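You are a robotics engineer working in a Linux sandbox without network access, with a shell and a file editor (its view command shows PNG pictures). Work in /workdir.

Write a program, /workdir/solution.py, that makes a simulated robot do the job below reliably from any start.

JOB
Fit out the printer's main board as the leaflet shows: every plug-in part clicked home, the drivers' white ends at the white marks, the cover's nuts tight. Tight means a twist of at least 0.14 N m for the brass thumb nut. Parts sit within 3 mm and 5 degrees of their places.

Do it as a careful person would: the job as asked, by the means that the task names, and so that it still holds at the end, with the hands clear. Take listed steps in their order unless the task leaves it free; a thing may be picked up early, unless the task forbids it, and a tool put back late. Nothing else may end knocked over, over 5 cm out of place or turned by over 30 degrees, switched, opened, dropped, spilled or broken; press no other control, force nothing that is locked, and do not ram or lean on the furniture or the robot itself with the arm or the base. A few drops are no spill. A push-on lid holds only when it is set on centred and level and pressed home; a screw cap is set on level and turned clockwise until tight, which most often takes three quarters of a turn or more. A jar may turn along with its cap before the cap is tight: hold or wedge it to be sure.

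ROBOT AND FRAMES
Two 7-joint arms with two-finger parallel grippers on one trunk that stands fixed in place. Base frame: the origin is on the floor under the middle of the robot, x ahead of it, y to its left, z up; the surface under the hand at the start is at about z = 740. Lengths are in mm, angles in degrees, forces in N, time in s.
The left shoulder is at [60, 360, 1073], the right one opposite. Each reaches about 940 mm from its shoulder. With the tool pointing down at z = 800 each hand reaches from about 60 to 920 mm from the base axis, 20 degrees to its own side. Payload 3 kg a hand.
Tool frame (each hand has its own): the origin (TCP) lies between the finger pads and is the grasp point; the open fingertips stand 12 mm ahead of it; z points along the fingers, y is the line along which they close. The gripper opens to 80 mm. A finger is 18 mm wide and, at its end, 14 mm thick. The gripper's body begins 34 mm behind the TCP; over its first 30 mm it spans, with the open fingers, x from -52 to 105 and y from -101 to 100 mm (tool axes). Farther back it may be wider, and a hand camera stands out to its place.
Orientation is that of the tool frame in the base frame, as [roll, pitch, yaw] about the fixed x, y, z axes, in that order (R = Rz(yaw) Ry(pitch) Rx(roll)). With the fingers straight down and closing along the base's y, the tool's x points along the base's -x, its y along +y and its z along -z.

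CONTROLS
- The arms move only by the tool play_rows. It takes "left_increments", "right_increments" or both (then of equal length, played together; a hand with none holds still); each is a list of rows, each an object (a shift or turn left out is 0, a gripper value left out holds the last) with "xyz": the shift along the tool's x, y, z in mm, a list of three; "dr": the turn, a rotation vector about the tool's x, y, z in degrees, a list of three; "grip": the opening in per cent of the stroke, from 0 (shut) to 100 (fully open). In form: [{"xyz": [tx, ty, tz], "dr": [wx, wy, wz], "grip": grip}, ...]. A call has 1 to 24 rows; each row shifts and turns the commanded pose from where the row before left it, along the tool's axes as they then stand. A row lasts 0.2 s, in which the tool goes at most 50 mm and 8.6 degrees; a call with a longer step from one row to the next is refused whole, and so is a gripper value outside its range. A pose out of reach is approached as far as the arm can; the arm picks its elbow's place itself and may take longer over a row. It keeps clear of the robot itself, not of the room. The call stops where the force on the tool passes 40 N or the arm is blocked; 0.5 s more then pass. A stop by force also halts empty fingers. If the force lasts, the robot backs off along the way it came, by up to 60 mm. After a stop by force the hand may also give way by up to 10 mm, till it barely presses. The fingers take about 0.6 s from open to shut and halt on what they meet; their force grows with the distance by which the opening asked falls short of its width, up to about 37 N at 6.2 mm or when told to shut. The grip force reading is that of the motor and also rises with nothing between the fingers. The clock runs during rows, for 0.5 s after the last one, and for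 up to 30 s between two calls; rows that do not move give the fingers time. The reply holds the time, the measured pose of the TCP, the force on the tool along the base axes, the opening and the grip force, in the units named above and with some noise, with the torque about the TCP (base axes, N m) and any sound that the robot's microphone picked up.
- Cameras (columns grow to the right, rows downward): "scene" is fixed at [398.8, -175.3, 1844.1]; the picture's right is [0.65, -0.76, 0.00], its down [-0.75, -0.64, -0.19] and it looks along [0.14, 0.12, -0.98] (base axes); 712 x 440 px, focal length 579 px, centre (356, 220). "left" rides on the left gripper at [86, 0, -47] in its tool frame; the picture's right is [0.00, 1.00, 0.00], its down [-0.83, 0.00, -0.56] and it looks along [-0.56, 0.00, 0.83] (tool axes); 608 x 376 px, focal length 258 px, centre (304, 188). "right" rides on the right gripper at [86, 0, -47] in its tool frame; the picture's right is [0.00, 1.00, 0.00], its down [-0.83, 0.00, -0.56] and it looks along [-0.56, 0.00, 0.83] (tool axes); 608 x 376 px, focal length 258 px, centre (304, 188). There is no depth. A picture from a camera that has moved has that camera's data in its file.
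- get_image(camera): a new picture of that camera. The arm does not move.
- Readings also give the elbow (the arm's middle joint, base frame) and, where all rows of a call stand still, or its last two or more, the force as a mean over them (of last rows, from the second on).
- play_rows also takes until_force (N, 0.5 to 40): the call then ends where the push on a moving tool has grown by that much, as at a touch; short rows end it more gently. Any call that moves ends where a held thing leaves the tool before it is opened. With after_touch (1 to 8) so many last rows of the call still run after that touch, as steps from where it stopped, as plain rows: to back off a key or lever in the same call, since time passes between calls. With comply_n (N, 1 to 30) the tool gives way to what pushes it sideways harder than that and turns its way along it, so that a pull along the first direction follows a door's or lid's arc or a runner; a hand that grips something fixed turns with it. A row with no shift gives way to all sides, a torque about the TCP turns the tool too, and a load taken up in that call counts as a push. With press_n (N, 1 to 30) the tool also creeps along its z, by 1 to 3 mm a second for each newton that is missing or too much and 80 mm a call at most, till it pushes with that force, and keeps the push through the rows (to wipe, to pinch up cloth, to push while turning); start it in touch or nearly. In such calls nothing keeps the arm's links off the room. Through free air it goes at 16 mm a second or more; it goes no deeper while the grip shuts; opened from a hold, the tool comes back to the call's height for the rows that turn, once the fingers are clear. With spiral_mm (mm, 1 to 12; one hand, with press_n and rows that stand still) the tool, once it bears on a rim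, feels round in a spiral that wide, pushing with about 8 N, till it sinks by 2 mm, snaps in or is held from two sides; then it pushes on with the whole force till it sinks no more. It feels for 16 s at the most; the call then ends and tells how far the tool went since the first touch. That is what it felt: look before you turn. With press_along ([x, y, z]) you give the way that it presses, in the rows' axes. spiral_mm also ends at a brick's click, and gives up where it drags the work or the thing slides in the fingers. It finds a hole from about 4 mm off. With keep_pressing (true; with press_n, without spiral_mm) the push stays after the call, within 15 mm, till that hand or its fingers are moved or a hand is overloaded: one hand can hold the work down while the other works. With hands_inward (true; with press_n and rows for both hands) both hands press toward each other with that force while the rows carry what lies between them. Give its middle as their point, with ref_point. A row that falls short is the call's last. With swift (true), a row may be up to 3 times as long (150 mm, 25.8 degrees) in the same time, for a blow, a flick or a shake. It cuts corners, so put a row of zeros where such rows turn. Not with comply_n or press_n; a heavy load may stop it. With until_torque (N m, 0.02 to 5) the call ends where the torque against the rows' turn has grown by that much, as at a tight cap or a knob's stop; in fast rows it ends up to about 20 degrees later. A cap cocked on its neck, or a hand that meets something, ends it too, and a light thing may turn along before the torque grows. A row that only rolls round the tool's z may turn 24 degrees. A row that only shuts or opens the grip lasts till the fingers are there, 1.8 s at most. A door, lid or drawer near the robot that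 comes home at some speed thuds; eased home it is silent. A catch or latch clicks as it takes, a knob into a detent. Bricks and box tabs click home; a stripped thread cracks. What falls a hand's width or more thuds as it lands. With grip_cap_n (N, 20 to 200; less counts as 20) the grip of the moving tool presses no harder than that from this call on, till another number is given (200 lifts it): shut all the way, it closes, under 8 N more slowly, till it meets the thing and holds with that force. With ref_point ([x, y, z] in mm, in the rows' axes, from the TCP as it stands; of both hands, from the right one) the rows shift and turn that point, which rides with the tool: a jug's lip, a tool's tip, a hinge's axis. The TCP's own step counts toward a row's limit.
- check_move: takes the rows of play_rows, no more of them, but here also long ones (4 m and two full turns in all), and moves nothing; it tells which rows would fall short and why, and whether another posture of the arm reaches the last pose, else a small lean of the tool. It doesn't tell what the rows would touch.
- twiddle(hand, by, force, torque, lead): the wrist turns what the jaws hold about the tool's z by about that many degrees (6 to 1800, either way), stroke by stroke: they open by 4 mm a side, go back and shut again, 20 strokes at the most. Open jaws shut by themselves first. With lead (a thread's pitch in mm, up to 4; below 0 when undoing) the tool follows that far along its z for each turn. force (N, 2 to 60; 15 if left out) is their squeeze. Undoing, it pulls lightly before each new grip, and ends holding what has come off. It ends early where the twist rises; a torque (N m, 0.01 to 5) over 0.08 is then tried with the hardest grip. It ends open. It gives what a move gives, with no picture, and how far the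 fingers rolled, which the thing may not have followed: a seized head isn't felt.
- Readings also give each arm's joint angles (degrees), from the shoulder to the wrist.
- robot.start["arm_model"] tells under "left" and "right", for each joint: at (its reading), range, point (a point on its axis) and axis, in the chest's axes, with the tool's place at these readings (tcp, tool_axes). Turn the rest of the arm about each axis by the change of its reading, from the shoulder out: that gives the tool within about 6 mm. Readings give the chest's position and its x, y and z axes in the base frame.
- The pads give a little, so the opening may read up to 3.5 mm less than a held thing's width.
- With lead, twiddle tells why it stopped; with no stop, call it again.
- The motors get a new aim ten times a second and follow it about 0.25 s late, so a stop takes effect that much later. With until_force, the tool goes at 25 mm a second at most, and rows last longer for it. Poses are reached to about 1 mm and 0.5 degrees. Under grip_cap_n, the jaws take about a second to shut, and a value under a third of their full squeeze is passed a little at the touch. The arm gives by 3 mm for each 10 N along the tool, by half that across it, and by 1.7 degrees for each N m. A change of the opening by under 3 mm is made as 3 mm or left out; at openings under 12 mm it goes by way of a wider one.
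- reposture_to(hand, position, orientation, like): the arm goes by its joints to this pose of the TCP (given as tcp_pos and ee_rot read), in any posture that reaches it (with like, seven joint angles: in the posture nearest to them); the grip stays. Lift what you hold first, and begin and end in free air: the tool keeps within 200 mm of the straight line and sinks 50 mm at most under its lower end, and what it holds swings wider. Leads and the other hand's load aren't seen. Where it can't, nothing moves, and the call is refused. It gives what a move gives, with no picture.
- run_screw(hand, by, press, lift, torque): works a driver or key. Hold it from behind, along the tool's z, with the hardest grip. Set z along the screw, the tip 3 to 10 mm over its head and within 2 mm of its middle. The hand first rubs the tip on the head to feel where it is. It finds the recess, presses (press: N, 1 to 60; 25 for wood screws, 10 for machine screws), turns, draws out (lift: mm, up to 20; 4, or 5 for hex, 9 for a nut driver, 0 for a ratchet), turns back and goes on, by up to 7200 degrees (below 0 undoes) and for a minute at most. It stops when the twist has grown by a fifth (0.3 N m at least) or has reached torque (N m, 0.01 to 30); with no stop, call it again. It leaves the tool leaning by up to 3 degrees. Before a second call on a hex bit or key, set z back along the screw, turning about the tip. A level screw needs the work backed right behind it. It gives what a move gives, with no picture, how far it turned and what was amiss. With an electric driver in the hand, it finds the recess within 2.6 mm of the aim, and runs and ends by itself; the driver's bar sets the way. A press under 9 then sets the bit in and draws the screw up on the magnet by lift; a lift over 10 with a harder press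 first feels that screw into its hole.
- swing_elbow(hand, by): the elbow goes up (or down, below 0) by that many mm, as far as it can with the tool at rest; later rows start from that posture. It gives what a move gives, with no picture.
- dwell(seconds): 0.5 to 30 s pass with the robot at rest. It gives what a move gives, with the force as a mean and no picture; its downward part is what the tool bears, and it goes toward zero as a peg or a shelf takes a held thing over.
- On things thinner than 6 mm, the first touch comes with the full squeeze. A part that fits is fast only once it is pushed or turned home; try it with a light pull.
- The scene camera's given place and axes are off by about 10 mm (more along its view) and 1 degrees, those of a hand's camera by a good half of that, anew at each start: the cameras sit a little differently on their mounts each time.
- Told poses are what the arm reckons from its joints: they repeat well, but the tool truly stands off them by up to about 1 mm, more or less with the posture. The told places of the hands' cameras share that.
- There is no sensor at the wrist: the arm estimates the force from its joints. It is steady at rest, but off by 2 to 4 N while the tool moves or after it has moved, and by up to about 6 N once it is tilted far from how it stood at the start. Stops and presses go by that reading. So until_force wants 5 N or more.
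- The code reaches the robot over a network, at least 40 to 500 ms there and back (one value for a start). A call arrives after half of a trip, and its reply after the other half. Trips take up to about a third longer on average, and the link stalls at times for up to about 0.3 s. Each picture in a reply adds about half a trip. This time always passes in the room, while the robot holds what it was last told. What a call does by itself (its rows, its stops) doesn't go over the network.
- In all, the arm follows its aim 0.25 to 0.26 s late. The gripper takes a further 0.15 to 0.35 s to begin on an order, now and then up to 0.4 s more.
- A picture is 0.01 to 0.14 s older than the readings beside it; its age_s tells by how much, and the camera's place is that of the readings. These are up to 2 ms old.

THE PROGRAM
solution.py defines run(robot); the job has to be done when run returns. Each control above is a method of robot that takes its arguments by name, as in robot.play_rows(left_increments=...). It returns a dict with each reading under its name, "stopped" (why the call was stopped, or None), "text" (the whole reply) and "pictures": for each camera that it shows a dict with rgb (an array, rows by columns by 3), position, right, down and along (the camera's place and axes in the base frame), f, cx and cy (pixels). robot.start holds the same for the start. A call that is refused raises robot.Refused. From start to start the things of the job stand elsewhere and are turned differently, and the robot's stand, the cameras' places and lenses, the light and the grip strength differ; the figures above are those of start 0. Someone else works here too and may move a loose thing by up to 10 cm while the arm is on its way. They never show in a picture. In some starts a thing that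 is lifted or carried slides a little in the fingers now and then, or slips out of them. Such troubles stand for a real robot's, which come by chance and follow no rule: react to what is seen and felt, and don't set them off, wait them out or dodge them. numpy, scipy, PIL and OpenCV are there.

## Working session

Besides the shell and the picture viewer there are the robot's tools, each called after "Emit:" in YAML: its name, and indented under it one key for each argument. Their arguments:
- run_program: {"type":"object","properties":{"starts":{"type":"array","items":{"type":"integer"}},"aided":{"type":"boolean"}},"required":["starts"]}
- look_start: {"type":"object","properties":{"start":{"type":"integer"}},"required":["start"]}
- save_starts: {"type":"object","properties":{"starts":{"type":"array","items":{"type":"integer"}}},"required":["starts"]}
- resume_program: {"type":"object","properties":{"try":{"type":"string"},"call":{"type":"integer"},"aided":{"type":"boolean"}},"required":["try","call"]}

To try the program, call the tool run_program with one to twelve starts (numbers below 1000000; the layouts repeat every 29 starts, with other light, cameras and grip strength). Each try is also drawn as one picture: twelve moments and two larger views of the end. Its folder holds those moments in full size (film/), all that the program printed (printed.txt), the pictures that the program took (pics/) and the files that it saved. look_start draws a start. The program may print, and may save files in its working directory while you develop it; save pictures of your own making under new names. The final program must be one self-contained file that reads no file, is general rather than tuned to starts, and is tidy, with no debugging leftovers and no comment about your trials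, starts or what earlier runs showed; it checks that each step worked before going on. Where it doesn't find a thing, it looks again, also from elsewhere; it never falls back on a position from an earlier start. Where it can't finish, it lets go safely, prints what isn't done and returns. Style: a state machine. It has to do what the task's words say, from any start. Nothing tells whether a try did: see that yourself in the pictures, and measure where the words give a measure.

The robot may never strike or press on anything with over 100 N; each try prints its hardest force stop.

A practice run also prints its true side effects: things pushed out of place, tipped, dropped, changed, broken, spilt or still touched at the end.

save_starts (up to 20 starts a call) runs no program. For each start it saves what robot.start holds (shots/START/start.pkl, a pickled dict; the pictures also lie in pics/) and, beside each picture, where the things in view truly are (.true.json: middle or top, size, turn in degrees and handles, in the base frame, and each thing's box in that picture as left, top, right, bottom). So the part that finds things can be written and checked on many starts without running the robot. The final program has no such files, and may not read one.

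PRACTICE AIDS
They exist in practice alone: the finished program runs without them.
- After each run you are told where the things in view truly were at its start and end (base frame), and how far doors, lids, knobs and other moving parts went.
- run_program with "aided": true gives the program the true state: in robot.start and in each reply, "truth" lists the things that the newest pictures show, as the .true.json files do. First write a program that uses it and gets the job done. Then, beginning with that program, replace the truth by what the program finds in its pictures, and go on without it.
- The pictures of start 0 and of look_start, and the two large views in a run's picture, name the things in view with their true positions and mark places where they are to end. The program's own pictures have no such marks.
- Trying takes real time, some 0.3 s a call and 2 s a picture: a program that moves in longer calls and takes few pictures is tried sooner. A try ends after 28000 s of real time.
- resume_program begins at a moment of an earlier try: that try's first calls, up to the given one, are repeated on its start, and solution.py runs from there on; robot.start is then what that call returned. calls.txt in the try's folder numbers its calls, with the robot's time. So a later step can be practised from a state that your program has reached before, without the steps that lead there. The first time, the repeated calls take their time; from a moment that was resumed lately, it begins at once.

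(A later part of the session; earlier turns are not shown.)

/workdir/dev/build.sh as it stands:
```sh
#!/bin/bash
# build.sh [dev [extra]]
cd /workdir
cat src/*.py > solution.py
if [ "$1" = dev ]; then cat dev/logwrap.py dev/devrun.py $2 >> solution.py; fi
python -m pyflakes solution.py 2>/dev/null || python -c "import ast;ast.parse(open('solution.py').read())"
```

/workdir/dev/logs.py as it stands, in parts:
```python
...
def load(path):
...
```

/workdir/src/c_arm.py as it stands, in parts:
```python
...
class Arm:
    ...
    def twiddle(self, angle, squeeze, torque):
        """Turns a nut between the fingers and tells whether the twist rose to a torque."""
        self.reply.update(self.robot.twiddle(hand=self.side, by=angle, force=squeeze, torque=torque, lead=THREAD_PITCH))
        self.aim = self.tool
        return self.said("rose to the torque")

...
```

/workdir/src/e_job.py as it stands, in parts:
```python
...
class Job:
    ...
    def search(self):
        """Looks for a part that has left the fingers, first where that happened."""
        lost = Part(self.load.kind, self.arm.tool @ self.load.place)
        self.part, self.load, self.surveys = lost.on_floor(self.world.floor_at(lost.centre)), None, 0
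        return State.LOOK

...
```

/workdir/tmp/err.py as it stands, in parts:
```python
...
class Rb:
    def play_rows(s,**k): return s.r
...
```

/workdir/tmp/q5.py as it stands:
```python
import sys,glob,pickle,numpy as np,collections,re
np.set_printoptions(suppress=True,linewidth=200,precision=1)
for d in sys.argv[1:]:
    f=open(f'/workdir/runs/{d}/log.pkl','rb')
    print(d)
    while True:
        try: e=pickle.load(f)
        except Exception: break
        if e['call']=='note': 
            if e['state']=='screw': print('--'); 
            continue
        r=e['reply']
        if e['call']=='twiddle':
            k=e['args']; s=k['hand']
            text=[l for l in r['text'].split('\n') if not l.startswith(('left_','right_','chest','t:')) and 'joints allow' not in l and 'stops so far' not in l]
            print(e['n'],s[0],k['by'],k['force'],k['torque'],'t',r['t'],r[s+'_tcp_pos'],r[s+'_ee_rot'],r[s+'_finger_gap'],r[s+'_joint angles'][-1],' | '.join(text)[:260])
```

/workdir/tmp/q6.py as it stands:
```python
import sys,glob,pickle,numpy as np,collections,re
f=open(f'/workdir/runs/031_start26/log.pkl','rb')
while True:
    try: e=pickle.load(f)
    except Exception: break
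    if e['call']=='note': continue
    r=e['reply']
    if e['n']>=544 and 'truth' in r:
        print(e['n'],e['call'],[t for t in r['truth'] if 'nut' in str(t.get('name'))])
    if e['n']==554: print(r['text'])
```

```bash
cd /workdir && export OMP_NUM_THREADS=1 OPENBLAS_NUM_THREADS=1; sed -i "s/if e\['call'\]=='note': continue/if e['call'] in ('note','start'): continue/" tmp/q6.py; python tmp/q6.py | cut -c1-900; tail -30 runs/031_start26/calls.txt | cut -c1-250
```

```text
544 play_rows [{'name': 'brass thumb nut', 'centre': [580.0, -95.0, 808.0], 'size': [19.0, 19.0, 16.0], 'yaw': 66.0, 'tilt': 0, 'foot_top_z': [800.0, 816.0]}]
545 play_rows [{'name': 'brass thumb nut', 'centre': [580.0, -95.0, 808.0], 'size': [19.0, 19.0, 16.0], 'yaw': 66.0, 'tilt': 0, 'foot_top_z': [800.0, 816.0]}]
546 twiddle [{'name': 'brass thumb nut', 'centre': [580.0, -95.0, 808.0], 'size': [19.0, 19.0, 16.0], 'yaw': 66.0, 'tilt': 0, 'foot_top_z': [800.0, 816.0]}]
547 play_rows [{'name': 'brass thumb nut', 'centre': [580.0, -95.0, 808.0], 'size': [19.0, 19.0, 16.0], 'yaw': 66.0, 'tilt': 0, 'foot_top_z': [800.0, 816.0]}]
548 twiddle [{'name': 'brass thumb nut', 'centre': [580.0, -95.0, 808.0], 'size': [19.0, 19.0, 16.0], 'yaw': 66.0, 'tilt': 0, 'foot_top_z': [800.0, 816.0]}]
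549 play_rows [{'name': 'brass thumb nut', 'centre': [580.0, -95.0, 808.0], 'size': [19.0, 19.0, 16.0], 'yaw': 66.0, 'tilt': 0, 'foot_top_z': [800.0, 816.0]}]
550 play_rows [{'name': 'brass thumb nut', 'centre': [580.0, -95.0, 808.0], 'size': [19.0, 19.0, 16.0], 'yaw': 66.0, 'tilt': 0, 'foot_top_z': [800.0, 816.0]}]
551 play_rows [{'name': 'brass thumb nut', 'centre': [580.0, -95.0, 808.0], 'size': [19.0, 19.0, 16.0], 'yaw': 66.0, 'tilt': 0, 'foot_top_z': [800.0, 816.0]}]
552 twiddle [{'name': 'brass thumb nut', 'centre': [580.0, -95.0, 808.0], 'size': [19.0, 19.0, 16.0], 'yaw': 66.0, 'tilt': 0, 'foot_top_z': [800.0, 816.0]}]
553 play_rows [{'name': 'brass thumb nut', 'centre': [580.0, -95.0, 808.0], 'size': [19.0, 19.0, 16.0], 'yaw': 66.0, 'tilt': 0, 'foot_top_z': [800.0, 816.0]}]
554 twiddle [{'name': 'brass thumb nut', 'centre': [580.0, -95.0, 808.0], 'size': [19.0, 19.0, 16.0], 'yaw': 66.0, 'tilt': 0, 'foot_top_z': [800.0, 816.0]}]
t: 1864.7
left_tcp_pos: [681.6, -93.3, 816.3]
left_ee_rot: [180.0, 0.2, 147.0]
left_wrist_force: [2.3, 0.4, -1.5]
left_mean force: [2.57, 0.06, -1.71]
left_torque: [-0.32, 0.24, 0.07]
left_finger_gap: 29.2
left_gripper_force: 0.2
left_joint angles: [34.0, 59.3, 3.3, 63.8, -3.4, 56.7, 4.6]
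left_elbow: [317.1, 180.0, 1162.8]
right_tcp_pos: [619.7, -500.0, 952.9]
right_ee_rot: [-179.9, 0.1, -179.9]
right_wrist_force: [0.0, 1.9, 1.7]
right_mean force: [0.0, 1.78, 1.73]
right_torque: [-0.19, 0.21, -0.08]
right_finger_gap: 79.5
right_gripper_force: 0.0
right_joint angles: [-12.8, 13.1, -1.3, 120.1, 0.3, 46.7, -14.4]
right_elbow: [208.0, -395.1, 1362.0]
chest position: [0.1, -0.0, 1073.0]
chest axes: [[1.0, 0.0, 0.0], [0.0, 1.0, 0.0], [0.0, 0.0, 1.0]]
stops so far: 1, the hardest at 40 N
fingers rolled: 300.0
strokes: 6
555 play_rows [{'name': 'brass thumb nut', 'centre': [580.0, -95.0, 808.0], 'size': [19.0, 19.0, 16.0], 'yaw': 66.0, 'tilt': 0, 'foot_top_z': [800.0, 816.0]}]
556 twiddle [{'name': 'brass thumb nut', 'centre': [580.0, -95.0, 808.0], 'size': [19.0, 19.0, 16.0], 'yaw': 66.0, 'tilt': 0, 'foot_top_z': [800.0, 816.0]}]
557 play_rows [{'name': 'brass thumb nut', 'centre': [580.0, -95.0, 808.0], 'size': [19.0, 19.0, 16.0], 'yaw': 66.0, 'tilt': 0, 'foot_top_z': [800.0, 816.0]}]
558 twiddle [{'name': 'brass thumb nut', 'centre': [580.0, -95.0, 808.0], 'size': [19.0, 19.0, 16.0], 'yaw': 66.0, 'tilt': 0, 'foot_top_z': [800.0, 816.0]}]
559 play_rows [{'name': 'brass thumb nut', 'centre': [580.0, -95.0, 808.0], 'size': [19.0, 19.0, 16.0], 'yaw': 66.0, 'tilt': 0, 'foot_top_z': [800.0, 816.0]}]
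560 play_rows [{'name': 'brass thumb nut', 'centre': [580.0, -95.0, 808.0], 'size': [19.0, 19.0, 16.0], 'yaw': 66.0, 'tilt': 0, 'foot_top_z': [800.0, 816.0]}]
561 play_rows [{'name': 'brass thumb nut', 'centre': [580.0, -95.0, 808.0], 'size': [19.0, 19.0, 16.0], 'yaw': 66.0, 'tilt': 0, 'foot_top_z': [800.0, 816.0]}]
562 twiddle [{'name': 'brass thumb nut', 'centre': [580.0, -95.0, 808.0], 'size': [19.0, 19.0, 16.0], 'yaw': 66.0, 'tilt': 0, 'foot_top_z': [800.0, 816.0]}]
563 play_rows [{'name': 'brass thumb nut', 'centre': [580.0, -95.0, 808.0], 'size': [19.0, 19.0, 16.0], 'yaw': 66.0, 'tilt': 0, 'foot_top_z': [800.0, 816.0]}]
564 play_rows [{'name': 'brass thumb nut', 'centre': [580.0, -95.0, 808.0], 'size': [19.0, 19.0, 16.0], 'yaw': 66.0, 'tilt': 0, 'foot_top_z': [800.0, 816.0]}]
565 play_rows [{'name': 'brass thumb nut', 'centre': [580.0, -95.0, 808.0], 'size': [19.0, 19.0, 16.0], 'yaw': 66.0, 'tilt': 0, 'foot_top_z': [800.0, 816.0]}]
566 get_image [{'name': 'brass thumb nut', 'centre': [580.0, -95.0, 808.0], 'size': [19.0, 19.0, 16.0], 'yaw': 66.0, 'tilt': 0, 'foot_top_z': [800.0, 816.0]}]
567 play_rows [{'name': 'brass thumb nut', 'centre': [580.0, -95.0, 808.0], 'size': [19.0, 19.0, 16.0], 'yaw': 66.0, 'tilt': 0, 'foot_top_z': [800.0, 816.0]}]
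568 swing_elbow [{'name': 'brass thumb nut', 'centre': [580.0, -95.0, 808.0], 'size': [19.0, 19.0, 16.0], 'yaw': 66.0, 'tilt': 0, 'foot_top_z': [800.0, 816.0]}]
569 reposture_to [{'name': 'brass thumb nut', 'centre': [580.0, -95.0, 808.0], 'size': [19.0, 19.0, 16.0], 'yaw': 66.0, 'tilt': 0, 'foot_top_z': [800.0, 816.0]}]
540 1640.9 s play_rows
541 1641.2 s get_image
542 1643.0 s play_rows
543 1644.2 s play_rows
544 1645.7 s play_rows
545 1651.9 s play_rows
546 1702.1 s twiddle
547 1703.3 s play_rows
548 1754.1 s twiddle
549 1755.3 s play_rows
550 1756.5 s play_rows
551 1757.7 s play_rows
552 1811.7 s twiddle
553 1812.9 s play_rows
554 1864.7 s twiddle
555 1865.9 s play_rows
556 1911.2 s twiddle
557 1912.5 s play_rows
558 1955.8 s twiddle
559 1957.0 s play_rows
560 1958.3 s play_rows
561 1959.5 s play_rows
562 1973.3 s twiddle
563 1974.5 s play_rows
564 1975.7 s play_rows
565 1977.1 s play_rows
566 1977.4 s get_image
567 1984.2 s play_rows
568 1985.4 s swing_elbow
569 1987.1 s reposture_to
```

```bash
cd /workdir && export OMP_NUM_THREADS=1 OPENBLAS_NUM_THREADS=1; python dev/calls.py 031_start26 445 462; ls runs | tr '\n' ' ' | cut -c1-3000; cat dev/mkresume.py | head -50
```

```text
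445 l 4 [ -0.   0. -45.]   t 856.2 [588.2, 263.3, 800.2] [-180.0, 0.0, 178.8] F [0.2, -0.4, -1.9] g 18.1  
-- aim
446 l 13 [ -21.6 -219.4  -35.2]   t 859.9 [681.2, 56.7, 835.3] [179.9, 0.2, -134.8] F [1.7, 0.2, -1.9] g 18.1  
447 pic left
448 l 2 [-0.3 -0.3 11. ]  {'until_force': 8} t 861.9 [681.6, 56.5, 824.2] [179.9, 0.2, -134.8] F [1.5, 0.2, -2.3] g 18.1  
449 l 2 [ 0.4  0.5 -0.7]   t 863.1 [680.5, 56.3, 825.2] [179.9, 0.2, -134.9] F [2.2, 0.5, -2.4] g 18.1  
450 l 2 [-0.   0.  12.8]  {'until_force': 7} t 864.5 [680.3, 56.4, 820.2] [179.9, 0.2, -134.8] F [2.5, 0.1, -2.0] g 18.1  stopped in row 1 (left hand): the force on the tool changed by as much as was asked; the commanded pose now lies on the row's line, as far along as the tool got
-- insert
451 l 6 [0 0 0]  {'press_n': 10.0, 'spiral_mm': 4} t 868.3 [680.2, 56.4, 820.0] [-179.4, 0.4, -134.8] F [2.5, -0.1, -1.7] g 18.1  the left tool went since the first touch: [-0.1, 0.0, -0.1] | stopped in row 6 (left hand): it sank and bears again, or is held from two sides; the commanded pose is now the measured one
-- screw
452 l 0   {'by': 800, 'force': 15.0, 'torque': 0.1, 'lead': 0.8} t 909.7 [680.6, 56.7, 818.3] [-180.0, -0.8, -34.9] F [-0.2, 0.4, -2.4] g 29.6  fingers rolled: 800.0 | strokes: 5
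453 l 2 [ 0.2 -0.2  1.9]   t 910.9 [680.7, 56.9, 816.0] [-179.9, 0.2, -34.8] F [1.3, 0.8, -1.8] g 29.6  
454 l 0   {'by': 800, 'force': 15.0, 'torque': 0.1, 'lead': 0.8} t 969.2 [680.6, 56.9, 815.3] [-179.8, -0.5, 64.4] F [0.8, 0.2, -1.1] g 29.6  fingers rolled: 800.0 | strokes: 6
455 l 2 [ 0.   0.3 -1.1]   t 970.4 [681.0, 56.0, 816.2] [179.9, -0.1, 64.4] F [0.9, 0.3, -1.3] g 29.6  
456 l 2 [ 0.5 -0.4 -0.1]   t 971.5 [680.7, 56.8, 816.3] [179.9, -0.1, 64.4] F [-0.1, 1.0, -1.4] g 29.6  
457 l 0   {'by': 800, 'force': 15.0, 'torque': 0.1, 'lead': 0.8} t 1018.7 [680.7, 57.5, 815.7] [-179.5, -0.3, 84.4] F [2.0, 0.5, -2.4] g 29.6  fingers rolled: 571.0 | strokes: 6 | stopped: the twist at the wrist rose to the torque asked for
458 l 2 [-0.7  0.2 -0.7]   t 1019.9 [680.9, 56.9, 816.6] [179.8, 0.0, 84.4] F [2.4, -0.2, -2.2] g 29.6  
459 l 0   {'by': 300, 'force': 60.0, 'torque': 0.2, 'lead': 0.8} t 1055.3 [681.2, 56.5, 817.1] [-180.0, -0.2, -34.2] F [1.5, 1.4, -2.3] g 29.2  fingers rolled: 300.0 | strokes: 5
460 l 2 [-0.4 -0.1  0.7]   t 1056.5 [681.2, 56.4, 816.1] [-180.0, -0.2, -34.2] F [1.7, 1.3, -2.2] g 29.2  
461 l 0   {'by': 300, 'force': 60.0, 'torque': 0.2, 'lead': 0.8} t 1103.4 [680.5, 56.4, 817.3] [-180.0, 0.0, 107.7] F [1.8, 0.3, -0.9] g 30.0  fingers rolled: 215.0 | strokes: 6 | stopped: the twist at the wrist rose to the torque asked for
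462 l 2 [0.2 0.5 0.9]   t 1104.6 [680.5, 56.0, 816.2] [-180.0, 0.0, 107.7] F [1.5, 0.6, -1.1] g 30.0  
003_start0 004_start0 005_start0 006_start0 007_start0 008_start0 009_start0 010_start0 011_start0 012_start0 012_start1 012_start10 013_start0 014_start0 014_start13 014_start16 014_start2 014_start20 014_start22 014_start23 014_start25 014_start27 014_start4 014_start6 014_start7 015_start0 016_start0 017_start0 017_start1 017_start2 017_start3 018_start0 019_start3 020_start3 021_start3 022_start0 023_start10 023_start11 023_start12 023_start13 023_start4 023_start5 023_start6 023_start7 023_start8 023_start9 024_start14 024_start15 024_start16 024_start17 024_start18 024_start19 025_start5 026_start14 026_start15 026_start16 026_start17 026_start18 026_start19 027_start17 028_start17 029_start17 030_start17 031_start20 031_start21 031_start22 031_start23 031_start24 031_start25 031_start26 031_start27 031_start28 031_start29 031_start30 031_start31 032_start23 033_start23 
"""mkresume.py RUN_startN CALL [until=kind] [drops="{...}"] [seed=N]: builds a solution.py that goes on from a CHOOSE of that try"""
import sys,pickle,base64,subprocess; sys.path.insert(0,'/workdir/dev')
opt=dict(a.split('=',1) for a in sys.argv[3:]); log=[]
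with open(f'/workdir/runs/{sys.argv[1]}/log.pkl','rb') as f:
    while True:
        try: log.append(pickle.load(f))
        except Exception: break
first=log[0]['reply']; first={k:v for k,v in first.items() if k!='truth'}; first['pictures']={k:{a:b for a,b in p.items() if a!='rgb'} for k,p in first['pictures'].items()}
last=first
for e in log[1:]:
    if e.get('state')=='choose' and e['n']==int(sys.argv[2]): r=dict(e,reply={k:v for k,v in last.items() if k!='truth'},prisms=None); break
    if e['call'] not in('note','get_image'): last=e['reply']
subprocess.run(['/workdir/dev/build.sh','dev','dev/resume.py'])
with open('/workdir/solution.py','a') as f:
    f.write('\n_STATE = %r\n_UNTIL = %r\n'%(base64.b64encode(pickle.dumps((first,r))),opt.get('until')))
    if 'drops' in opt: f.write(open('/workdir/dev/drops.py').read()+'\n_DROP = %s\n_SEED = %s\n_MOST = 99\n_TOTAL = %s\n'%(opt['drops'],opt.get('seed',0),opt.get('total',99)))
```

```bash
cd /workdir && cat > solution.py <<'EOF'
import numpy as np
def run(robot):
    def nut():
        r = robot.get_image(camera='scene')
        return [(t['centre'], t['yaw']) for t in r['truth'] if 'nut' in t['name'] and t['centre'][2] > 795]
    def show(tag, r):
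        extra = [l for l in r['text'].split('\n') if not l.startswith(('left_','right_','chest','t:','stops so'))]
        print(tag, r['t'], r['left_ee_rot'][2], 'Tq', r['left_torque'], 'gap', r['left_finger_gap'], r['left_gripper_force'], 'j7', r['left_joint angles'][6], extra, nut(), flush=True)
    r = robot.dwell(seconds=0.5); show('start', r)
    r = robot.twiddle(hand='left', by=800, force=15, torque=0.1, lead=0.8); show('snug', r)
    r = robot.play_rows(left_increments=[{'xyz': [0, 0, r['left_tcp_pos'][2] - 816.5]}, {}]); show('z', r)
    r = robot.play_rows(left_increments=[{'grip': 0}], grip_cap_n=200); show('grip', r)
    for k in range(14):
        r = robot.play_rows(left_increments=[{'dr': [0, 0, 2.5]}, {'dr': [0, 0, 2.5]}, {}, {}, {}]); show('roll', r)
    r = robot.play_rows(left_increments=[{'grip': 37}]); show('open', r)
    r = robot.play_rows(left_increments=[{'dr': [0, 0, -14]}] * 5 + [{}]); show('back', r)
    for tq in (0.16, 0.18, 0.2, 0.2, 0.25):
        r = robot.twiddle(hand='left', by=200, force=60, torque=tq, lead=0.8); show(f'tw{tq}', r)
        r = robot.play_rows(left_increments=[{'xyz': [0, 0, r['left_tcp_pos'][2] - 816.5]}, {}])
EOF
```

```text
(no output)
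```

Emit:
resume_program:
  try: "031_start26"
  call: 456
  aided: true

```text
start 26: the program ran to its end; ended at 1198 s after 55 calls; force stops 1, the hardest at 40 N; side effects: none; picture: runs/034_start26/film.png
truly, at the start (base frame, mm): spacer sleeve middle [594.0, 133.0, 760.0], turned 164.0 degrees; spacer sleeve middle [842.0, 298.0, 760.0], turned 22.0 degrees; spacer sleeve middle [801.0, -72.0, 760.0], turned -161.0 degrees; spacer sleeve middle [727.0, 347.0, 760.0], turned -5.0 degrees; fan cover middle [618.0, -269.0, 752.0], turned 136.0 degrees; motor driver middle [558.0, 310.0, 751.0], turned 48.0 degrees; motor driver middle [450.0, 237.0, 751.0], turned 18.0 degrees; motor driver middle [537.0, 88.0, 751.0], turned -66.0 degrees; motor driver middle [454.0, 119.0, 751.0], turned -88.0 degrees; motor driver middle [498.0, 3.0, 751.0], turned -159.0 degrees; terminal block middle [453.0, -32.0, 751.0], turned -107.0 degrees; terminal block middle [357.0, -141.0, 751.0], turned 104.0 degrees; red fuse middle [509.0, 251.0, 743.0], turned -165.0 degrees; blue fuse middle [454.0, 173.0, 743.0], turned -88.0 degrees; yellow relay middle [760.0, 5.0, 753.0], turned -23.0 degrees; brass thumb nut middle [670.0, 414.0, 748.0], turned -139.0 degrees
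truly, at the end (base frame, mm): spacer sleeve middle [680.0, 55.0, 776.0], turned -160.0 degrees; spacer sleeve middle [580.0, -94.0, 776.0], turned -47.0 degrees; spacer sleeve middle [680.0, -95.0, 776.0], turned 146.0 degrees; spacer sleeve middle [580.0, 56.0, 776.0], turned 170.0 degrees; fan cover middle [630.0, -19.0, 808.0], turned 90.0 degrees; motor driver middle [650.0, -20.0, 767.0], turned -89.0 degrees; motor driver middle [650.0, 36.0, 767.0], turned -90.0 degrees; motor driver middle [650.0, -48.0, 767.0], turned -90.0 degrees; motor driver middle [650.0, 8.0, 767.0], turned -90.0 degrees; motor driver middle [650.0, -76.0, 767.0], turned -90.0 degrees; terminal block middle [602.0, 32.0, 768.0], turned -90.0 degrees; terminal block middle [602.0, 4.0, 768.0], turned 90.0 degrees; red fuse middle [602.0, -23.0, 765.0], turned -90.0 degrees; blue fuse middle [602.0, -42.0, 765.0], turned -90.0 degrees; yellow relay middle [602.0, -70.0, 769.0], turned -90.0 degrees; brass thumb nut middle [670.0, 414.0, 748.0], turned -139.0 degrees
40.0]"] [([680.0, 55.0, 808.0], -49.0)]
roll 1040.2 46.6 Tq [-0.29, 0.1, -0.03] gap 18.1 28.8 j7 -93.7 ["left joints allow a turn about the tool's z of: [130.0, -250.0]"] [([680.0, 55.0, 808.0], -50.0)]
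roll 1042.5 41.3 Tq [-0.34, -0.06, 0.12] gap 18.1 28.8 j7 -98.6 ["left joints allow a turn about the tool's z of: [120.0, -250.0]"] [([680.0, 55.0, 808.0], -50.0)]
roll 1044.7 36.3 Tq [-0.19, 0.04, 0.04] gap 18.1 29.0 j7 -103.0 ["left joints allow a turn about the tool's z of: [120.0, -260.0]"] [([680.0, 55.0, 808.0], -50.0)]
roll 1047.0 31.5 Tq [-0.32, 0.0, -0.02] gap 18.1 29.0 j7 -107.4 ["left joints allow a turn about the tool's z of: [110.0, -260.0]"] [([680.0, 55.0, 808.0], -50.0)]
roll 1049.3 26.4 Tq [-0.21, -0.04, -0.02] gap 18.1 29.1 j7 -112.0 ["left joints allow a turn about the tool's z of: [110.0, -270.0]"] [([680.0, 55.0, 808.0], -51.0)]
roll 1051.5 21.6 Tq [-0.18, 0.01, -0.01] gap 18.1 29.4 j7 -116.3 ["left joints allow a turn about the tool's z of: [100.0, -270.0]"] [([680.0, 55.0, 808.0], -51.0)]
roll 1053.7 16.5 Tq [-0.36, 0.08, -0.01] gap 18.1 29.5 j7 -121.0 ["left joints allow a turn about the tool's z of: [100.0, -280.0]"] [([680.0, 55.0, 808.0], -51.0)]
roll 1056.0 11.5 Tq [-0.29, 0.07, -0.02] gap 18.1 29.1 j7 -125.4 ["left joints allow a turn about the tool's z of: [90.0, -280.0]"] [([680.0, 55.0, 808.0], -52.0)]
open 1057.8 11.5 Tq [-0.21, 0.08, -0.06] gap 29.2 0.1 j7 -125.5 ["left joints allow a turn about the tool's z of: [90.0, -280.0]"] [([680.0, 55.0, 808.0], -52.0)]
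back 1060.2 81.2 Tq [-0.26, 0.09, -0.06] gap 29.2 0.1 j7 -62.8 ["left joints allow a turn about the tool's z of: [160.0, -210.0]"] [([680.0, 55.0, 808.0], -52.0)]
tw0.16 1073.5 69.8 Tq [-0.14, 0.21, -0.03] gap 29.2 0.0 j7 -72.9 ['fingers rolled: 2.0', 'strokes: 2', 'stopped: the twist at the wrist rose to the torque asked for'] [([680.0, 55.0, 808.0], -52.0)]
tw0.18 1090.8 21.5 Tq [-0.31, 0.05, -0.11] gap 29.2 0.1 j7 -116.1 ['fingers rolled: 36.0', 'strokes: 2', 'stopped: the twist at the wrist rose to the torque asked for'] [([680.0, 55.0, 808.0], -53.0)]
tw0.2 1132.8 13.5 Tq [-0.04, 0.13, -0.11] gap 29.2 0.0 j7 -123.3 ['fingers rolled: 164.0', 'strokes: 5', 'stopped: the twist at the wrist rose to the torque asked for'] [([680.0, 55.0, 808.0], -58.0)]
tw0.2 1167.0 -18.8 Tq [-0.26, 0.18, -0.03] gap 30.0 0.0 j7 -152.3 ['fingers rolled: 200.0', 'strokes: 4'] []
tw0.25 1196.2 -37.7 Tq [-0.17, 0.27, 0.01] gap 29.2 0.1 j7 -169.9 ['fingers rolled: 200.0', 'strokes: 3'] []
```

```bash
cd /workdir && sed 's/"left joints allow[^"]*"//' runs/034_start26/printed.txt | cut -c1-220
```

```text
start 972.8 64.4 Tq [-0.4, 0.02, -0.11] gap 29.6 0.2 j7 -77.3 [] [([680.0, 55.0, 809.0], 168.0)]
snug 1020.6 81.2 Tq [-0.26, 0.18, -0.12] gap 29.6 0.0 j7 -62.7 ['fingers rolled: 571.0', 'strokes: 6', 'stopped: the twist at the wrist rose to the torque asked for'] [([680.0, 55.0, 808.0], -39.0)]
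z 1022.3 81.2 Tq [-0.28, 0.18, -0.13] gap 29.6 0.1 j7 -62.7 [] [([680.0, 55.0, 808.0], -39.0)]
grip 1024.2 81.2 Tq [-0.25, 0.25, -0.11] gap 18.5 29.1 j7 -62.7 [] [([680.0, 55.0, 808.0], -39.0)]
roll 1026.5 76.2 Tq [-0.24, 0.2, -0.07] gap 18.1 29.1 j7 -67.1 [] [([680.0, 55.0, 808.0], -44.0)]
roll 1028.8 71.4 Tq [-0.06, 0.27, 0.03] gap 18.5 29.4 j7 -71.4 [] [([680.0, 55.0, 808.0], -48.0)]
roll 1031.0 66.4 Tq [-0.11, 0.11, -0.07] gap 18.5 28.8 j7 -76.0 [] [([680.0, 55.0, 808.0], -49.0)]
roll 1033.4 61.4 Tq [-0.26, 0.04, -0.04] gap 18.1 29.0 j7 -80.3 [] [([680.0, 55.0, 808.0], -49.0)]
roll 1035.7 56.4 Tq [-0.08, 0.14, 0.02] gap 18.1 28.9 j7 -84.9 [] [([680.0, 55.0, 808.0], -49.0)]
roll 1038.0 51.4 Tq [-0.16, 0.03, 0.0] gap 18.1 29.4 j7 -89.3 [] [([680.0, 55.0, 808.0], -49.0)]
roll 1040.2 46.6 Tq [-0.29, 0.1, -0.03] gap 18.1 28.8 j7 -93.7 [] [([680.0, 55.0, 808.0], -50.0)]
roll 1042.5 41.3 Tq [-0.34, -0.06, 0.12] gap 18.1 28.8 j7 -98.6 [] [([680.0, 55.0, 808.0], -50.0)]
roll 1044.7 36.3 Tq [-0.19, 0.04, 0.04] gap 18.1 29.0 j7 -103.0 [] [([680.0, 55.0, 808.0], -50.0)]
roll 1047.0 31.5 Tq [-0.32, 0.0, -0.02] gap 18.1 29.0 j7 -107.4 [] [([680.0, 55.0, 808.0], -50.0)]
roll 1049.3 26.4 Tq [-0.21, -0.04, -0.02] gap 18.1 29.1 j7 -112.0 [] [([680.0, 55.0, 808.0], -51.0)]
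roll 1051.5 21.6 Tq [-0.18, 0.01, -0.01] gap 18.1 29.4 j7 -116.3 [] [([680.0, 55.0, 808.0], -51.0)]
roll 1053.7 16.5 Tq [-0.36, 0.08, -0.01] gap 18.1 29.5 j7 -121.0 [] [([680.0, 55.0, 808.0], -51.0)]
roll 1056.0 11.5 Tq [-0.29, 0.07, -0.02] gap 18.1 29.1 j7 -125.4 [] [([680.0, 55.0, 808.0], -52.0)]
open 1057.8 11.5 Tq [-0.21, 0.08, -0.06] gap 29.2 0.1 j7 -125.5 [] [([680.0, 55.0, 808.0], -52.0)]
back 1060.2 81.2 Tq [-0.26, 0.09, -0.06] gap 29.2 0.1 j7 -62.8 [] [([680.0, 55.0, 808.0], -52.0)]
tw0.16 1073.5 69.8 Tq [-0.14, 0.21, -0.03] gap 29.2 0.0 j7 -72.9 ['fingers rolled: 2.0', 'strokes: 2', 'stopped: the twist at the wrist rose to the torque asked for'] [([680.0, 55.0, 808.0], -52.0)]
tw0.18 1090.8 21.5 Tq [-0.31, 0.05, -0.11] gap 29.2 0.1 j7 -116.1 ['fingers rolled: 36.0', 'strokes: 2', 'stopped: the twist at the wrist rose to the torque asked for'] [([680.0, 55.0, 808.0], -53.0)]
tw0.2 1132.8 13.5 Tq [-0.04, 0.13, -0.11] gap 29.2 0.0 j7 -123.3 ['fingers rolled: 164.0', 'strokes: 5', 'stopped: the twist at the wrist rose to the torque asked for'] [([680.0, 55.0, 808.0], -58.0)]
tw0.2 1167.0 -18.8 Tq [-0.26, 0.18, -0.03] gap 30.0 0.0 j7 -152.3 ['fingers rolled: 200.0', 'strokes: 4'] []
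tw0.25 1196.2 -37.7 Tq [-0.17, 0.27, 0.01] gap 29.2 0.1 j7 -169.9 ['fingers rolled: 200.0', 'strokes: 3'] []
```

```bash
cd /workdir && export OMP_NUM_THREADS=1 OPENBLAS_NUM_THREADS=1; cat > tmp/q7.py <<'EOF'
import sys,glob,pickle,numpy as np,collections,re
rows=[]
for d in sorted(sum([glob.glob(f'/workdir/runs/{r}_start*') for r in sys.argv[1:]],[])):
    try: f=open(d+'/log.pkl','rb')
    except: continue
    g={'left':[],'right':[]}; nuts=[]
    while True:
        try: e=pickle.load(f)
        except Exception: break
        if e['call']=='start': continue
        if e['call']=='note':
            if e['state']=='screw': nuts.append([])
            continue
        r=e['reply']
        for s in g:
            if r[s+'_finger_gap']>3 and r[s+'_gripper_force']>22: g[s].append(r[s+'_gripper_force'])
        if e['call']=='twiddle' and e['args']['torque']>0.11 and nuts:
            m=re.search(r'fingers rolled: (-?[\d.]+)',r['text'])
            nuts[-1].append(f"{e['args']['hand'][0]}{float(m.group(1)):.0f}{'' if 'rose' in r['text'] else '-'}")
    rows.append((round(np.median(g['left'] or [0]),1),round(np.median(g['right'] or [0]),1),d.split('/')[-1],[' '.join(n) for n in nuts]))
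for r in sorted(rows): print(*r)
EOF
python tmp/q7.py 017 023 024 026 031
```

```text
Traceback (most recent call last):
  File "/workdir/tmp/q7.py", line 16, in <module>
    if r[s+'_finger_gap']>3 and r[s+'_gripper_force']>22: g[s].append(r[s+'_gripper_force'])
       ~^^^^^^^^^^^^^^^^^
KeyError: 'left_finger_gap'
```

```bash
cd /workdir && export OMP_NUM_THREADS=1 OPENBLAS_NUM_THREADS=1; sed -i "s/if e\['call'\]=='start': continue/if e['call'] in ('start','get_image'): continue/" tmp/q7.py; python tmp/q7.py 017 023 024 026 031
```

```text
23.0 23.1 023_start9 ['l64', 'l53', 'l243', 'l300- l232']
24.1 24.0 031_start23 []
25.0 25.0 024_start17 ['l300- l300- l96', 'l300- l264', 'r300- r57']
25.0 25.0 026_start19 ['r300- r300- r272', 'l204', 'r300- r300- r23']
25.0 25.0 031_start27 ['r69', 'l291', 'l17', 'r135']
25.0 25.0 031_start29 ['l300- l125', 'l300- l188', 'l143', 'r300- r2']
25.0 25.1 026_start17 []
25.0 25.2 024_start19 []
26.0 25.9 024_start15 []
26.0 26.0 026_start15 []
27.0 27.1 031_start20 ['l62', 'l114', 'l217', 'l22']
28.0 28.0 023_start13 ['l300- l216', 'l300- l300- l43', 'l300- l300- l2', 'l99']
28.0 28.0 024_start18 []
28.0 28.0 026_start18 []
29.0 28.9 031_start26 ['l300- l215', 'l282', 'l300- l64', 'l300- l300- l300- l22']
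30.0 30.0 026_start16 []
30.1 30.0 024_start16 []
31.0 31.0 017_start3 ['l40- l40- l40-', 'l40- l40- l22', 'l40- l2', 'r40- r40- r2']
31.1 31.0 031_start28 ['l2', 'l27', 'r17', 'r62']
32.0 32.0 023_start12 ['l45', 'l2', 'l53', 'l1']
32.1 32.0 023_start11 ['l1', 'r17', 'r26', 'r2']
33.0 33.0 031_start25 ['l2', 'l2', 'l2', 'r2']
34.9 0.0 024_start14 []
35.0 35.0 026_start14 ['l38', 'l2', 'l2', 'r2']
36.0 36.0 023_start6 []
37.0 37.0 017_start0 []
38.9 39.0 023_start5 ['l2', 'l2', 'r2', 'r2']
39.0 39.0 023_start10 ['l2', 'r2', 'l2', 'l2']
40.0 40.0 023_start4 ['l1', 'l1', 'l2', 'l11']
41.0 41.0 031_start24 ['l52', 'l87', 'l2', 'r18']
42.0 42.0 017_start1 ['l40- l40- l1', 'l40- l40- l40-', 'r40- r2', 'l40- l40- l40-']
42.0 42.0 023_start8 ['l2', 'l2', 'l2', 'l2']
43.0 43.0 023_start7 ['l17', 'l2', 'l12', 'r2']
43.0 43.1 031_start31 ['l2', 'l1', 'l29', 'r2']
44.0 44.0 017_start2 []
44.0 44.0 031_start30 ['l2', 'l2', 'l2', 'r2']
45.0 45.0 031_start21 ['r2', 'l1', 'l2', 'l18']
45.0 45.0 031_start22 ['l9', 'l2', 'r11', 'l2']
```

```bash
cd /workdir && export OMP_NUM_THREADS=1 OPENBLAS_NUM_THREADS=1; python tmp/q5.py 031_start30 | head -8; cat > solution.py <<'EOF'
import numpy as np
def run(robot):
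    def nut():
        for cam in ('scene', 'left'):
            r = robot.get_image(camera=cam)
            n = [(t['centre'][2], t['yaw']) for t in r['truth'] if 'nut' in t['name'] and t['centre'][2] > 795]
            if n: return n
    def show(tag, r):
        extra = [l for l in r['text'].split('\n') if not l.startswith(('left_','right_','chest','t:','stops so','left joints'))]
        print(tag, r['t'], r['left_ee_rot'][2], 'gap', r['left_finger_gap'], r['left_gripper_force'], extra, nut(), flush=True)
    def centre(r):
        return robot.play_rows(left_increments=[{'xyz': [0, 0, r['left_tcp_pos'][2] - 816.5]}, {}])
    def to_j7(r, goal):
        d = r['left_joint angles'][6] - goal
        n = int(abs(d) / 15) + 1
        return robot.play_rows(left_increments=[{'dr': [0, 0, 1.1 * d / n]}] * n + [{}])
    r = robot.dwell(seconds=0.5); show('start', r)
    r = robot.twiddle(hand='left', by=470, force=15, torque=0.08, lead=0.8); show('run', r)
    r = centre(r)
    for op in (18, 18, 18, 18, 17, 16, 15, 14, 13, 0, 0):
        r = to_j7(r, -50)
        r = robot.play_rows(left_increments=[{'grip': op / 0.8}], grip_cap_n=200)
        r = robot.play_rows(left_increments=[{'dr': [0, 0, 3.0]}] * 20); show(f'op{op}', r)
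        r = robot.play_rows(left_increments=[{'grip': 37}])
    for rate in (8, 15, 24, 24, 24):
        r = to_j7(r, -30)
        r = robot.play_rows(left_increments=[{'grip': 0}], grip_cap_n=200)
        r = robot.play_rows(left_increments=[{'dr': [0, 0, rate]}] * int(round(72 / rate))); show(f'rate{rate}', r)
        r = robot.play_rows(left_increments=[{'grip': 37}])
EOF
```

```text
031_start30
--
647 l 800 15.0 0.1 t 1231.4 [579.6, -45.3, 819.4] [179.0, -0.3, 84.2] 29.2 -45.4 fingers rolled: 800.0 | strokes: 6
649 l 800 15.0 0.1 t 1283.6 [579.8, -44.9, 815.8] [-179.2, 0.0, 3.4] 29.2 -118.5 fingers rolled: 800.0 | strokes: 6
653 l 800 15.0 0.1 t 1335.2 [579.6, -44.9, 816.3] [-179.8, -0.1, 8.9] 29.2 -113.6 fingers rolled: 568.0 | strokes: 5 | stopped: the twist at the wrist rose to the torque asked for
655 l 300 60.0 0.2 t 1348.8 [579.5, -44.8, 816.3] [-179.9, -0.2, 0.3] 29.1 -121.3 fingers rolled: 2.0 | strokes: 2 | stopped: the twist at the wrist rose to the torque asked for
--
679 l 800 15.0 0.1 t 1441.1 [679.5, -44.5, 819.6] [-179.9, 0.1, -36.5] 29.4 -166.3 fingers rolled: 800.0 | strokes: 5
```

Emit:
resume_program:
  try: "031_start26"
  call: 456
  aided: true

```text
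start 26: the program ran to its end; ended at 1147 s after 85 calls; force stops 0; side effects: none; picture: runs/035_start26/film.png
truly, at the start (base frame, mm): spacer sleeve middle [594.0, 133.0, 760.0], turned 164.0 degrees; spacer sleeve middle [842.0, 298.0, 760.0], turned 22.0 degrees; spacer sleeve middle [801.0, -72.0, 760.0], turned -161.0 degrees; spacer sleeve middle [727.0, 347.0, 760.0], turned -5.0 degrees; fan cover middle [618.0, -269.0, 752.0], turned 136.0 degrees; motor driver middle [558.0, 310.0, 751.0], turned 48.0 degrees; motor driver middle [450.0, 237.0, 751.0], turned 18.0 degrees; motor driver middle [537.0, 88.0, 751.0], turned -66.0 degrees; motor driver middle [454.0, 119.0, 751.0], turned -88.0 degrees; motor driver middle [498.0, 3.0, 751.0], turned -159.0 degrees; terminal block middle [453.0, -32.0, 751.0], turned -107.0 degrees; terminal block middle [357.0, -141.0, 751.0], turned 104.0 degrees; red fuse middle [509.0, 251.0, 743.0], turned -165.0 degrees; blue fuse middle [454.0, 173.0, 743.0], turned -88.0 degrees; yellow relay middle [760.0, 5.0, 753.0], turned -23.0 degrees; brass thumb nut middle [670.0, 414.0, 748.0], turned -139.0 degrees
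truly, at the end (base frame, mm): spacer sleeve middle [680.0, 55.0, 776.0], turned -160.0 degrees; spacer sleeve middle [580.0, -94.0, 776.0], turned -47.0 degrees; spacer sleeve middle [680.0, -95.0, 776.0], turned 147.0 degrees; spacer sleeve middle [580.0, 56.0, 776.0], turned 170.0 degrees; fan cover middle [630.0, -19.0, 808.0], turned 90.0 degrees; motor driver middle [650.0, -20.0, 767.0], turned -89.0 degrees; motor driver middle [650.0, 36.0, 767.0], turned -90.0 degrees; motor driver middle [650.0, -48.0, 767.0], turned -90.0 degrees; motor driver middle [650.0, -76.0, 767.0], turned -90.0 degrees; terminal block middle [602.0, 32.0, 768.0], turned -90.0 degrees; red fuse middle [602.0, -23.0, 765.0], turned -90.0 degrees; blue fuse middle [602.0, -42.0, 765.0], turned -90.0 degrees; yellow relay middle [602.0, -70.0, 769.0], turned -90.0 degrees; brass thumb nut middle [670.0, 414.0, 748.0], turned -139.0 degrees; brass thumb nut middle [680.0, 55.0, 808.0], turned -56.0 degrees; brass thumb nut middle [642.0, 195.0, 748.0], turned -93.0 degrees
start 972.8 64.4 gap 29.6 0.2 [] [(809.0, 168.0)]
run 1003.1 -45.5 gap 29.2 0.0 ['fingers rolled: 470.0', 'strokes: 4'] [(808.0, 58.0)]
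op18 1011.4 79.7 gap 18.1 28.3 ['stopped in row 6 (left hand): the held thing left the tool; the commanded pose is now the measured one'] [(808.0, 43.0)]
op18 1021.4 34.6 gap 18.9 3.1 [] [(808.0, -9.0)]
op18 1031.3 34.6 gap 18.9 2.8 [] [(808.0, -16.0)]
op18 1041.0 34.3 gap 18.9 3.4 [] [(808.0, -16.0)]
op17 1050.6 34.2 gap 18.9 8.1 [] [(808.0, -33.0)]
op16 1060.2 34.4 gap 18.5 11.7 [] [(808.0, -41.0)]
op15 1070.2 34.4 gap 18.5 16.2 [] [(808.0, -42.0)]
op14 1080.3 34.2 gap 18.5 22.3 [] [(808.0, -45.0)]
op13 1090.7 33.9 gap 18.1 29.2 [] [(808.0, -50.0)]
op0 1100.3 34.0 gap 18.1 28.8 [] [(808.0, -53.0)]
op0 1110.7 34.5 gap 18.1 28.8 [] [(808.0, -55.0)]
rate8 1118.6 43.7 gap 18.1 29.0 [] [(808.0, -55.0)]
rate15 1125.7 41.2 gap 18.1 29.3 [] [(808.0, -56.0)]
rate24 1132.2 43.9 gap 18.5 29.4 [] [(808.0, -56.0)]
rate24 1138.6 43.6 gap 18.1 28.8 [] [(808.0, -56.0)]
rate24 1145.2 43.7 gap 18.1 29.4 [] [(808.0, -57.0)]
```

```bash
cd /workdir && export OMP_NUM_THREADS=1 OPENBLAS_NUM_THREADS=1; cat > solution.py <<'EOF'
import numpy as np
def run(robot):
    def nut():
        for cam in ('scene', 'left'):
            r = robot.get_image(camera=cam)
            n = [t['yaw'] for t in r['truth'] if 'nut' in t['name'] and t['centre'][2] > 795]
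            if n: return n
    def show(tag, r):
        extra = [l[:32] for l in r['text'].split('\n') if not l.startswith(('left_','right_','chest','t:','stops so','left joints'))]
        print(tag, r['left_ee_rot'][2], r['left_gripper_force'], extra, nut(), flush=True)
    def centre(r):
        return robot.play_rows(left_increments=[{'xyz': [0, 0, r['left_tcp_pos'][2] - 816.5]}, {}])
    def to_j7(r, goal):
        d = r['left_joint angles'][6] - goal
        n = int(abs(d) / 15) + 1
        return robot.play_rows(left_increments=[{'dr': [0, 0, 1.1 * d / n]}] * n + [{}])
    def undo(r):
        r = robot.play_rows(left_increments=[{'grip': 37}])
        r = to_j7(r, -90)
        r = robot.play_rows(left_increments=[{'grip': 0}], grip_cap_n=200)
        r = robot.play_rows(left_increments=[{'dr': [0, 0, -4.0]}] * 16); show('undo', r)
        return robot.play_rows(left_increments=[{'grip': 37}])
    r = robot.dwell(seconds=0.5); show('start', r)
    r = robot.twiddle(hand='left', by=470, force=15, torque=0.08, lead=0.8); show('run', r)
    r = centre(r)
    r = robot.play_rows(left_increments=[{'grip': 37}])
    for op in (18, 18, 18, 17.5, 17, 16, 15, 14, 13):
        r = to_j7(r, -50)
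        r = robot.play_rows(left_increments=[{'grip': op / 0.8}], grip_cap_n=200)
        r = robot.play_rows(left_increments=[{'dr': [0, 0, 3.0]}] * 20); show(f'op{op}', r)
        r = robot.play_rows(left_increments=[{'grip': 37}])
    r = undo(r)
    for tq in (0.1, 0.14, 0.18, 0.22, 0.26):
        r = robot.twiddle(hand='left', by=200, force=60, torque=tq, lead=0.8); show(f'tw{tq}', r)
        r = centre(r)
    r = undo(r)
    r = to_j7(r, -20)
    r = robot.play_rows(left_increments=[{'grip': 0}], grip_cap_n=200)
    for k in range(26):
        r = robot.play_rows(left_increments=[{'dr': [0, 0, 3.0]}]); print(r['left_ee_rot'][2], r['left_torque'][2], nut())
    r = robot.play_rows(left_increments=[{'grip': 37}])
EOF
```

```text
(no output)
```

Emit:
resume_program:
  try: "031_start30"
  call: 652
  aided: true

```text
start 30: the program ran to its end; ended at 1536 s after 133 calls; force stops 0; side effects: none; picture: runs/036_start30/film.png
truly, at the start (base frame, mm): spacer sleeve middle [846.0, 213.0, 760.0], turned -10.0 degrees; spacer sleeve middle [470.0, 134.0, 760.0], turned 122.0 degrees; spacer sleeve middle [514.0, -206.0, 760.0], turned 47.0 degrees; spacer sleeve middle [763.0, -120.0, 760.0], turned 80.0 degrees; fan cover middle [710.0, -409.0, 752.0], turned 172.0 degrees; motor driver middle [455.0, 246.0, 751.0], turned -16.0 degrees; motor driver middle [390.0, 95.0, 751.0], turned 91.0 degrees; motor driver middle [566.0, 94.0, 751.0], turned 151.0 degrees; motor driver middle [460.0, -53.0, 751.0], turned 140.0 degrees; motor driver middle [411.0, -117.0, 751.0], turned 153.0 degrees; terminal block middle [604.0, -230.0, 751.0], turned 45.0 degrees; terminal block middle [526.0, -167.0, 751.0], turned 178.0 degrees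; red fuse middle [552.0, 292.0, 743.0], turned -111.0 degrees; blue fuse middle [587.0, 168.0, 743.0], turned -38.0 degrees; yellow relay middle [520.0, -408.0, 753.0], turned 171.0 degrees; brass thumb nut middle [528.0, 204.0, 748.0], turned 73.0 degrees
truly, at the end (base frame, mm): spacer sleeve middle [580.0, -45.0, 776.0], turned 153.0 degrees; spacer sleeve middle [680.0, -45.0, 776.0], turned -22.0 degrees; spacer sleeve middle [680.0, -194.0, 776.0], turned -64.0 degrees; spacer sleeve middle [580.0, -195.0, 776.0], turned -115.0 degrees; fan cover middle [631.0, -120.0, 808.0], turned -90.0 degrees; motor driver middle [650.0, -64.0, 767.0], turned -90.0 degrees; motor driver middle [650.0, -120.0, 767.0], turned -90.0 degrees; motor driver middle [650.0, -92.0, 767.0], turned -90.0 degrees; motor driver middle [650.0, -148.0, 767.0], turned -90.0 degrees; motor driver middle [650.0, -176.0, 767.0], turned -90.0 degrees; terminal block middle [602.0, -96.0, 768.0], turned 90.0 degrees; terminal block middle [602.0, -68.0, 768.0], turned -90.0 degrees; red fuse middle [602.0, -123.0, 766.0], turned -89.0 degrees; blue fuse middle [602.0, -142.0, 765.0], turned -90.0 degrees; yellow relay middle [602.0, -170.0, 769.0], turned -90.0 degrees; brass thumb nut middle [580.0, -45.0, 808.0], turned -55.0 degrees
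start 3.4 0.1 [] [-172.0]
run 73.2 0.1 ['fingers rolled: 470.0', 'strokes: 4'] [78.0]
op18 79.7 44.1 ['stopped in row 1 (left hand): th'] [77.0]
op18 20.1 4.3 [] [19.0]
op18 19.4 5.2 [] [-3.0]
op17.5 19.2 5.5 [] [-7.0]
op17 19.4 7.5 [] [-15.0]
op16 19.1 12.3 [] [-21.0]
op15 19.0 17.2 [] [-26.0]
op14 19.4 20.8 [] [-29.0]
op13 19.1 25.6 [] [-32.0]
undo 99.1 43.4 [] [32.0]
tw0.1 108.6 0.1 ['fingers rolled: 42.0', 'strokes: 2', 'stopped: the twist at the wrist '] [-20.0]
tw0.14 103.2 0.1 ['fingers rolled: 2.0', 'strokes: 2', 'stopped: the twist at the wrist '] [-27.0]
tw0.18 99.8 0.0 ['fingers rolled: 2.0', 'strokes: 2', 'stopped: the twist at the wrist '] [-31.0]
tw0.22 93.6 0.0 ['fingers rolled: 2.0', 'strokes: 2', 'stopped: the twist at the wrist '] [-33.0]
tw0.26 86.1 0.2 ['fingers rolled: 172.0', 'strokes: 4', 'stopped: the twist at the wrist '] [-53.0]
undo 99.5 43.6 [] [-51.0]
111.1 0.35 [-51.0]
108.1 0.34 [-52.0]
104.8 0.26 [-52.0]
101.8 0.33 [-52.0]
98.7 0.04 [-52.0]
95.7 0.19 [-52.0]
92.5 0.16 [-52.0]
89.9 0.28 [-52.0]
86.8 0.28 [-53.0]
83.7 0.38 [-53.0]
80.9 0.29 [-53.0]
77.7 0.23 [-53.0]
74.8 0.15 [-53.0]
71.7 0.17 [-54.0]
68.9 0.3 [-54.0]
65.8 0.14 [-54.0]
62.8 0.33 [-54.0]
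59.8 0.34 [-54.0]
56.5 0.25 [-54.0]
53.6 0.41 [-54.0]
50.7 0.27 [-54.0]
47.8 0.22 [-55.0]
44.9 0.26 [-55.0]
41.9 0.37 [-55.0]
38.7 0.27 [-55.0]
35.7 0.31 [-55.0]
```

```bash
cd /workdir && cat runs/036_start30/printed.txt | cut -c1-200
```

```text
start 3.4 0.1 [] [-172.0]
run 73.2 0.1 ['fingers rolled: 470.0', 'strokes: 4'] [78.0]
op18 79.7 44.1 ['stopped in row 1 (left hand): th'] [77.0]
op18 20.1 4.3 [] [19.0]
op18 19.4 5.2 [] [-3.0]
op17.5 19.2 5.5 [] [-7.0]
op17 19.4 7.5 [] [-15.0]
op16 19.1 12.3 [] [-21.0]
op15 19.0 17.2 [] [-26.0]
op14 19.4 20.8 [] [-29.0]
op13 19.1 25.6 [] [-32.0]
undo 99.1 43.4 [] [32.0]
tw0.1 108.6 0.1 ['fingers rolled: 42.0', 'strokes: 2', 'stopped: the twist at the wrist '] [-20.0]
tw0.14 103.2 0.1 ['fingers rolled: 2.0', 'strokes: 2', 'stopped: the twist at the wrist '] [-27.0]
tw0.18 99.8 0.0 ['fingers rolled: 2.0', 'strokes: 2', 'stopped: the twist at the wrist '] [-31.0]
tw0.22 93.6 0.0 ['fingers rolled: 2.0', 'strokes: 2', 'stopped: the twist at the wrist '] [-33.0]
tw0.26 86.1 0.2 ['fingers rolled: 172.0', 'strokes: 4', 'stopped: the twist at the wrist '] [-53.0]
undo 99.5 43.6 [] [-51.0]
111.1 0.35 [-51.0]
108.1 0.34 [-52.0]
104.8 0.26 [-52.0]
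101.8 0.33 [-52.0]
98.7 0.04 [-52.0]
95.7 0.19 [-52.0]
92.5 0.16 [-52.0]
89.9 0.28 [-52.0]
86.8 0.28 [-53.0]
83.7 0.38 [-53.0]
80.9 0.29 [-53.0]
77.7 0.23 [-53.0]
74.8 0.15 [-53.0]
71.7 0.17 [-54.0]
68.9 0.3 [-54.0]
65.8 0.14 [-54.0]
62.8 0.33 [-54.0]
59.8 0.34 [-54.0]
56.5 0.25 [-54.0]
53.6 0.41 [-54.0]
50.7 0.27 [-54.0]
47.8 0.22 [-55.0]
44.9 0.26 [-55.0]
41.9 0.37 [-55.0]
38.7 0.27 [-55.0]
35.7 0.31 [-55.0]
```

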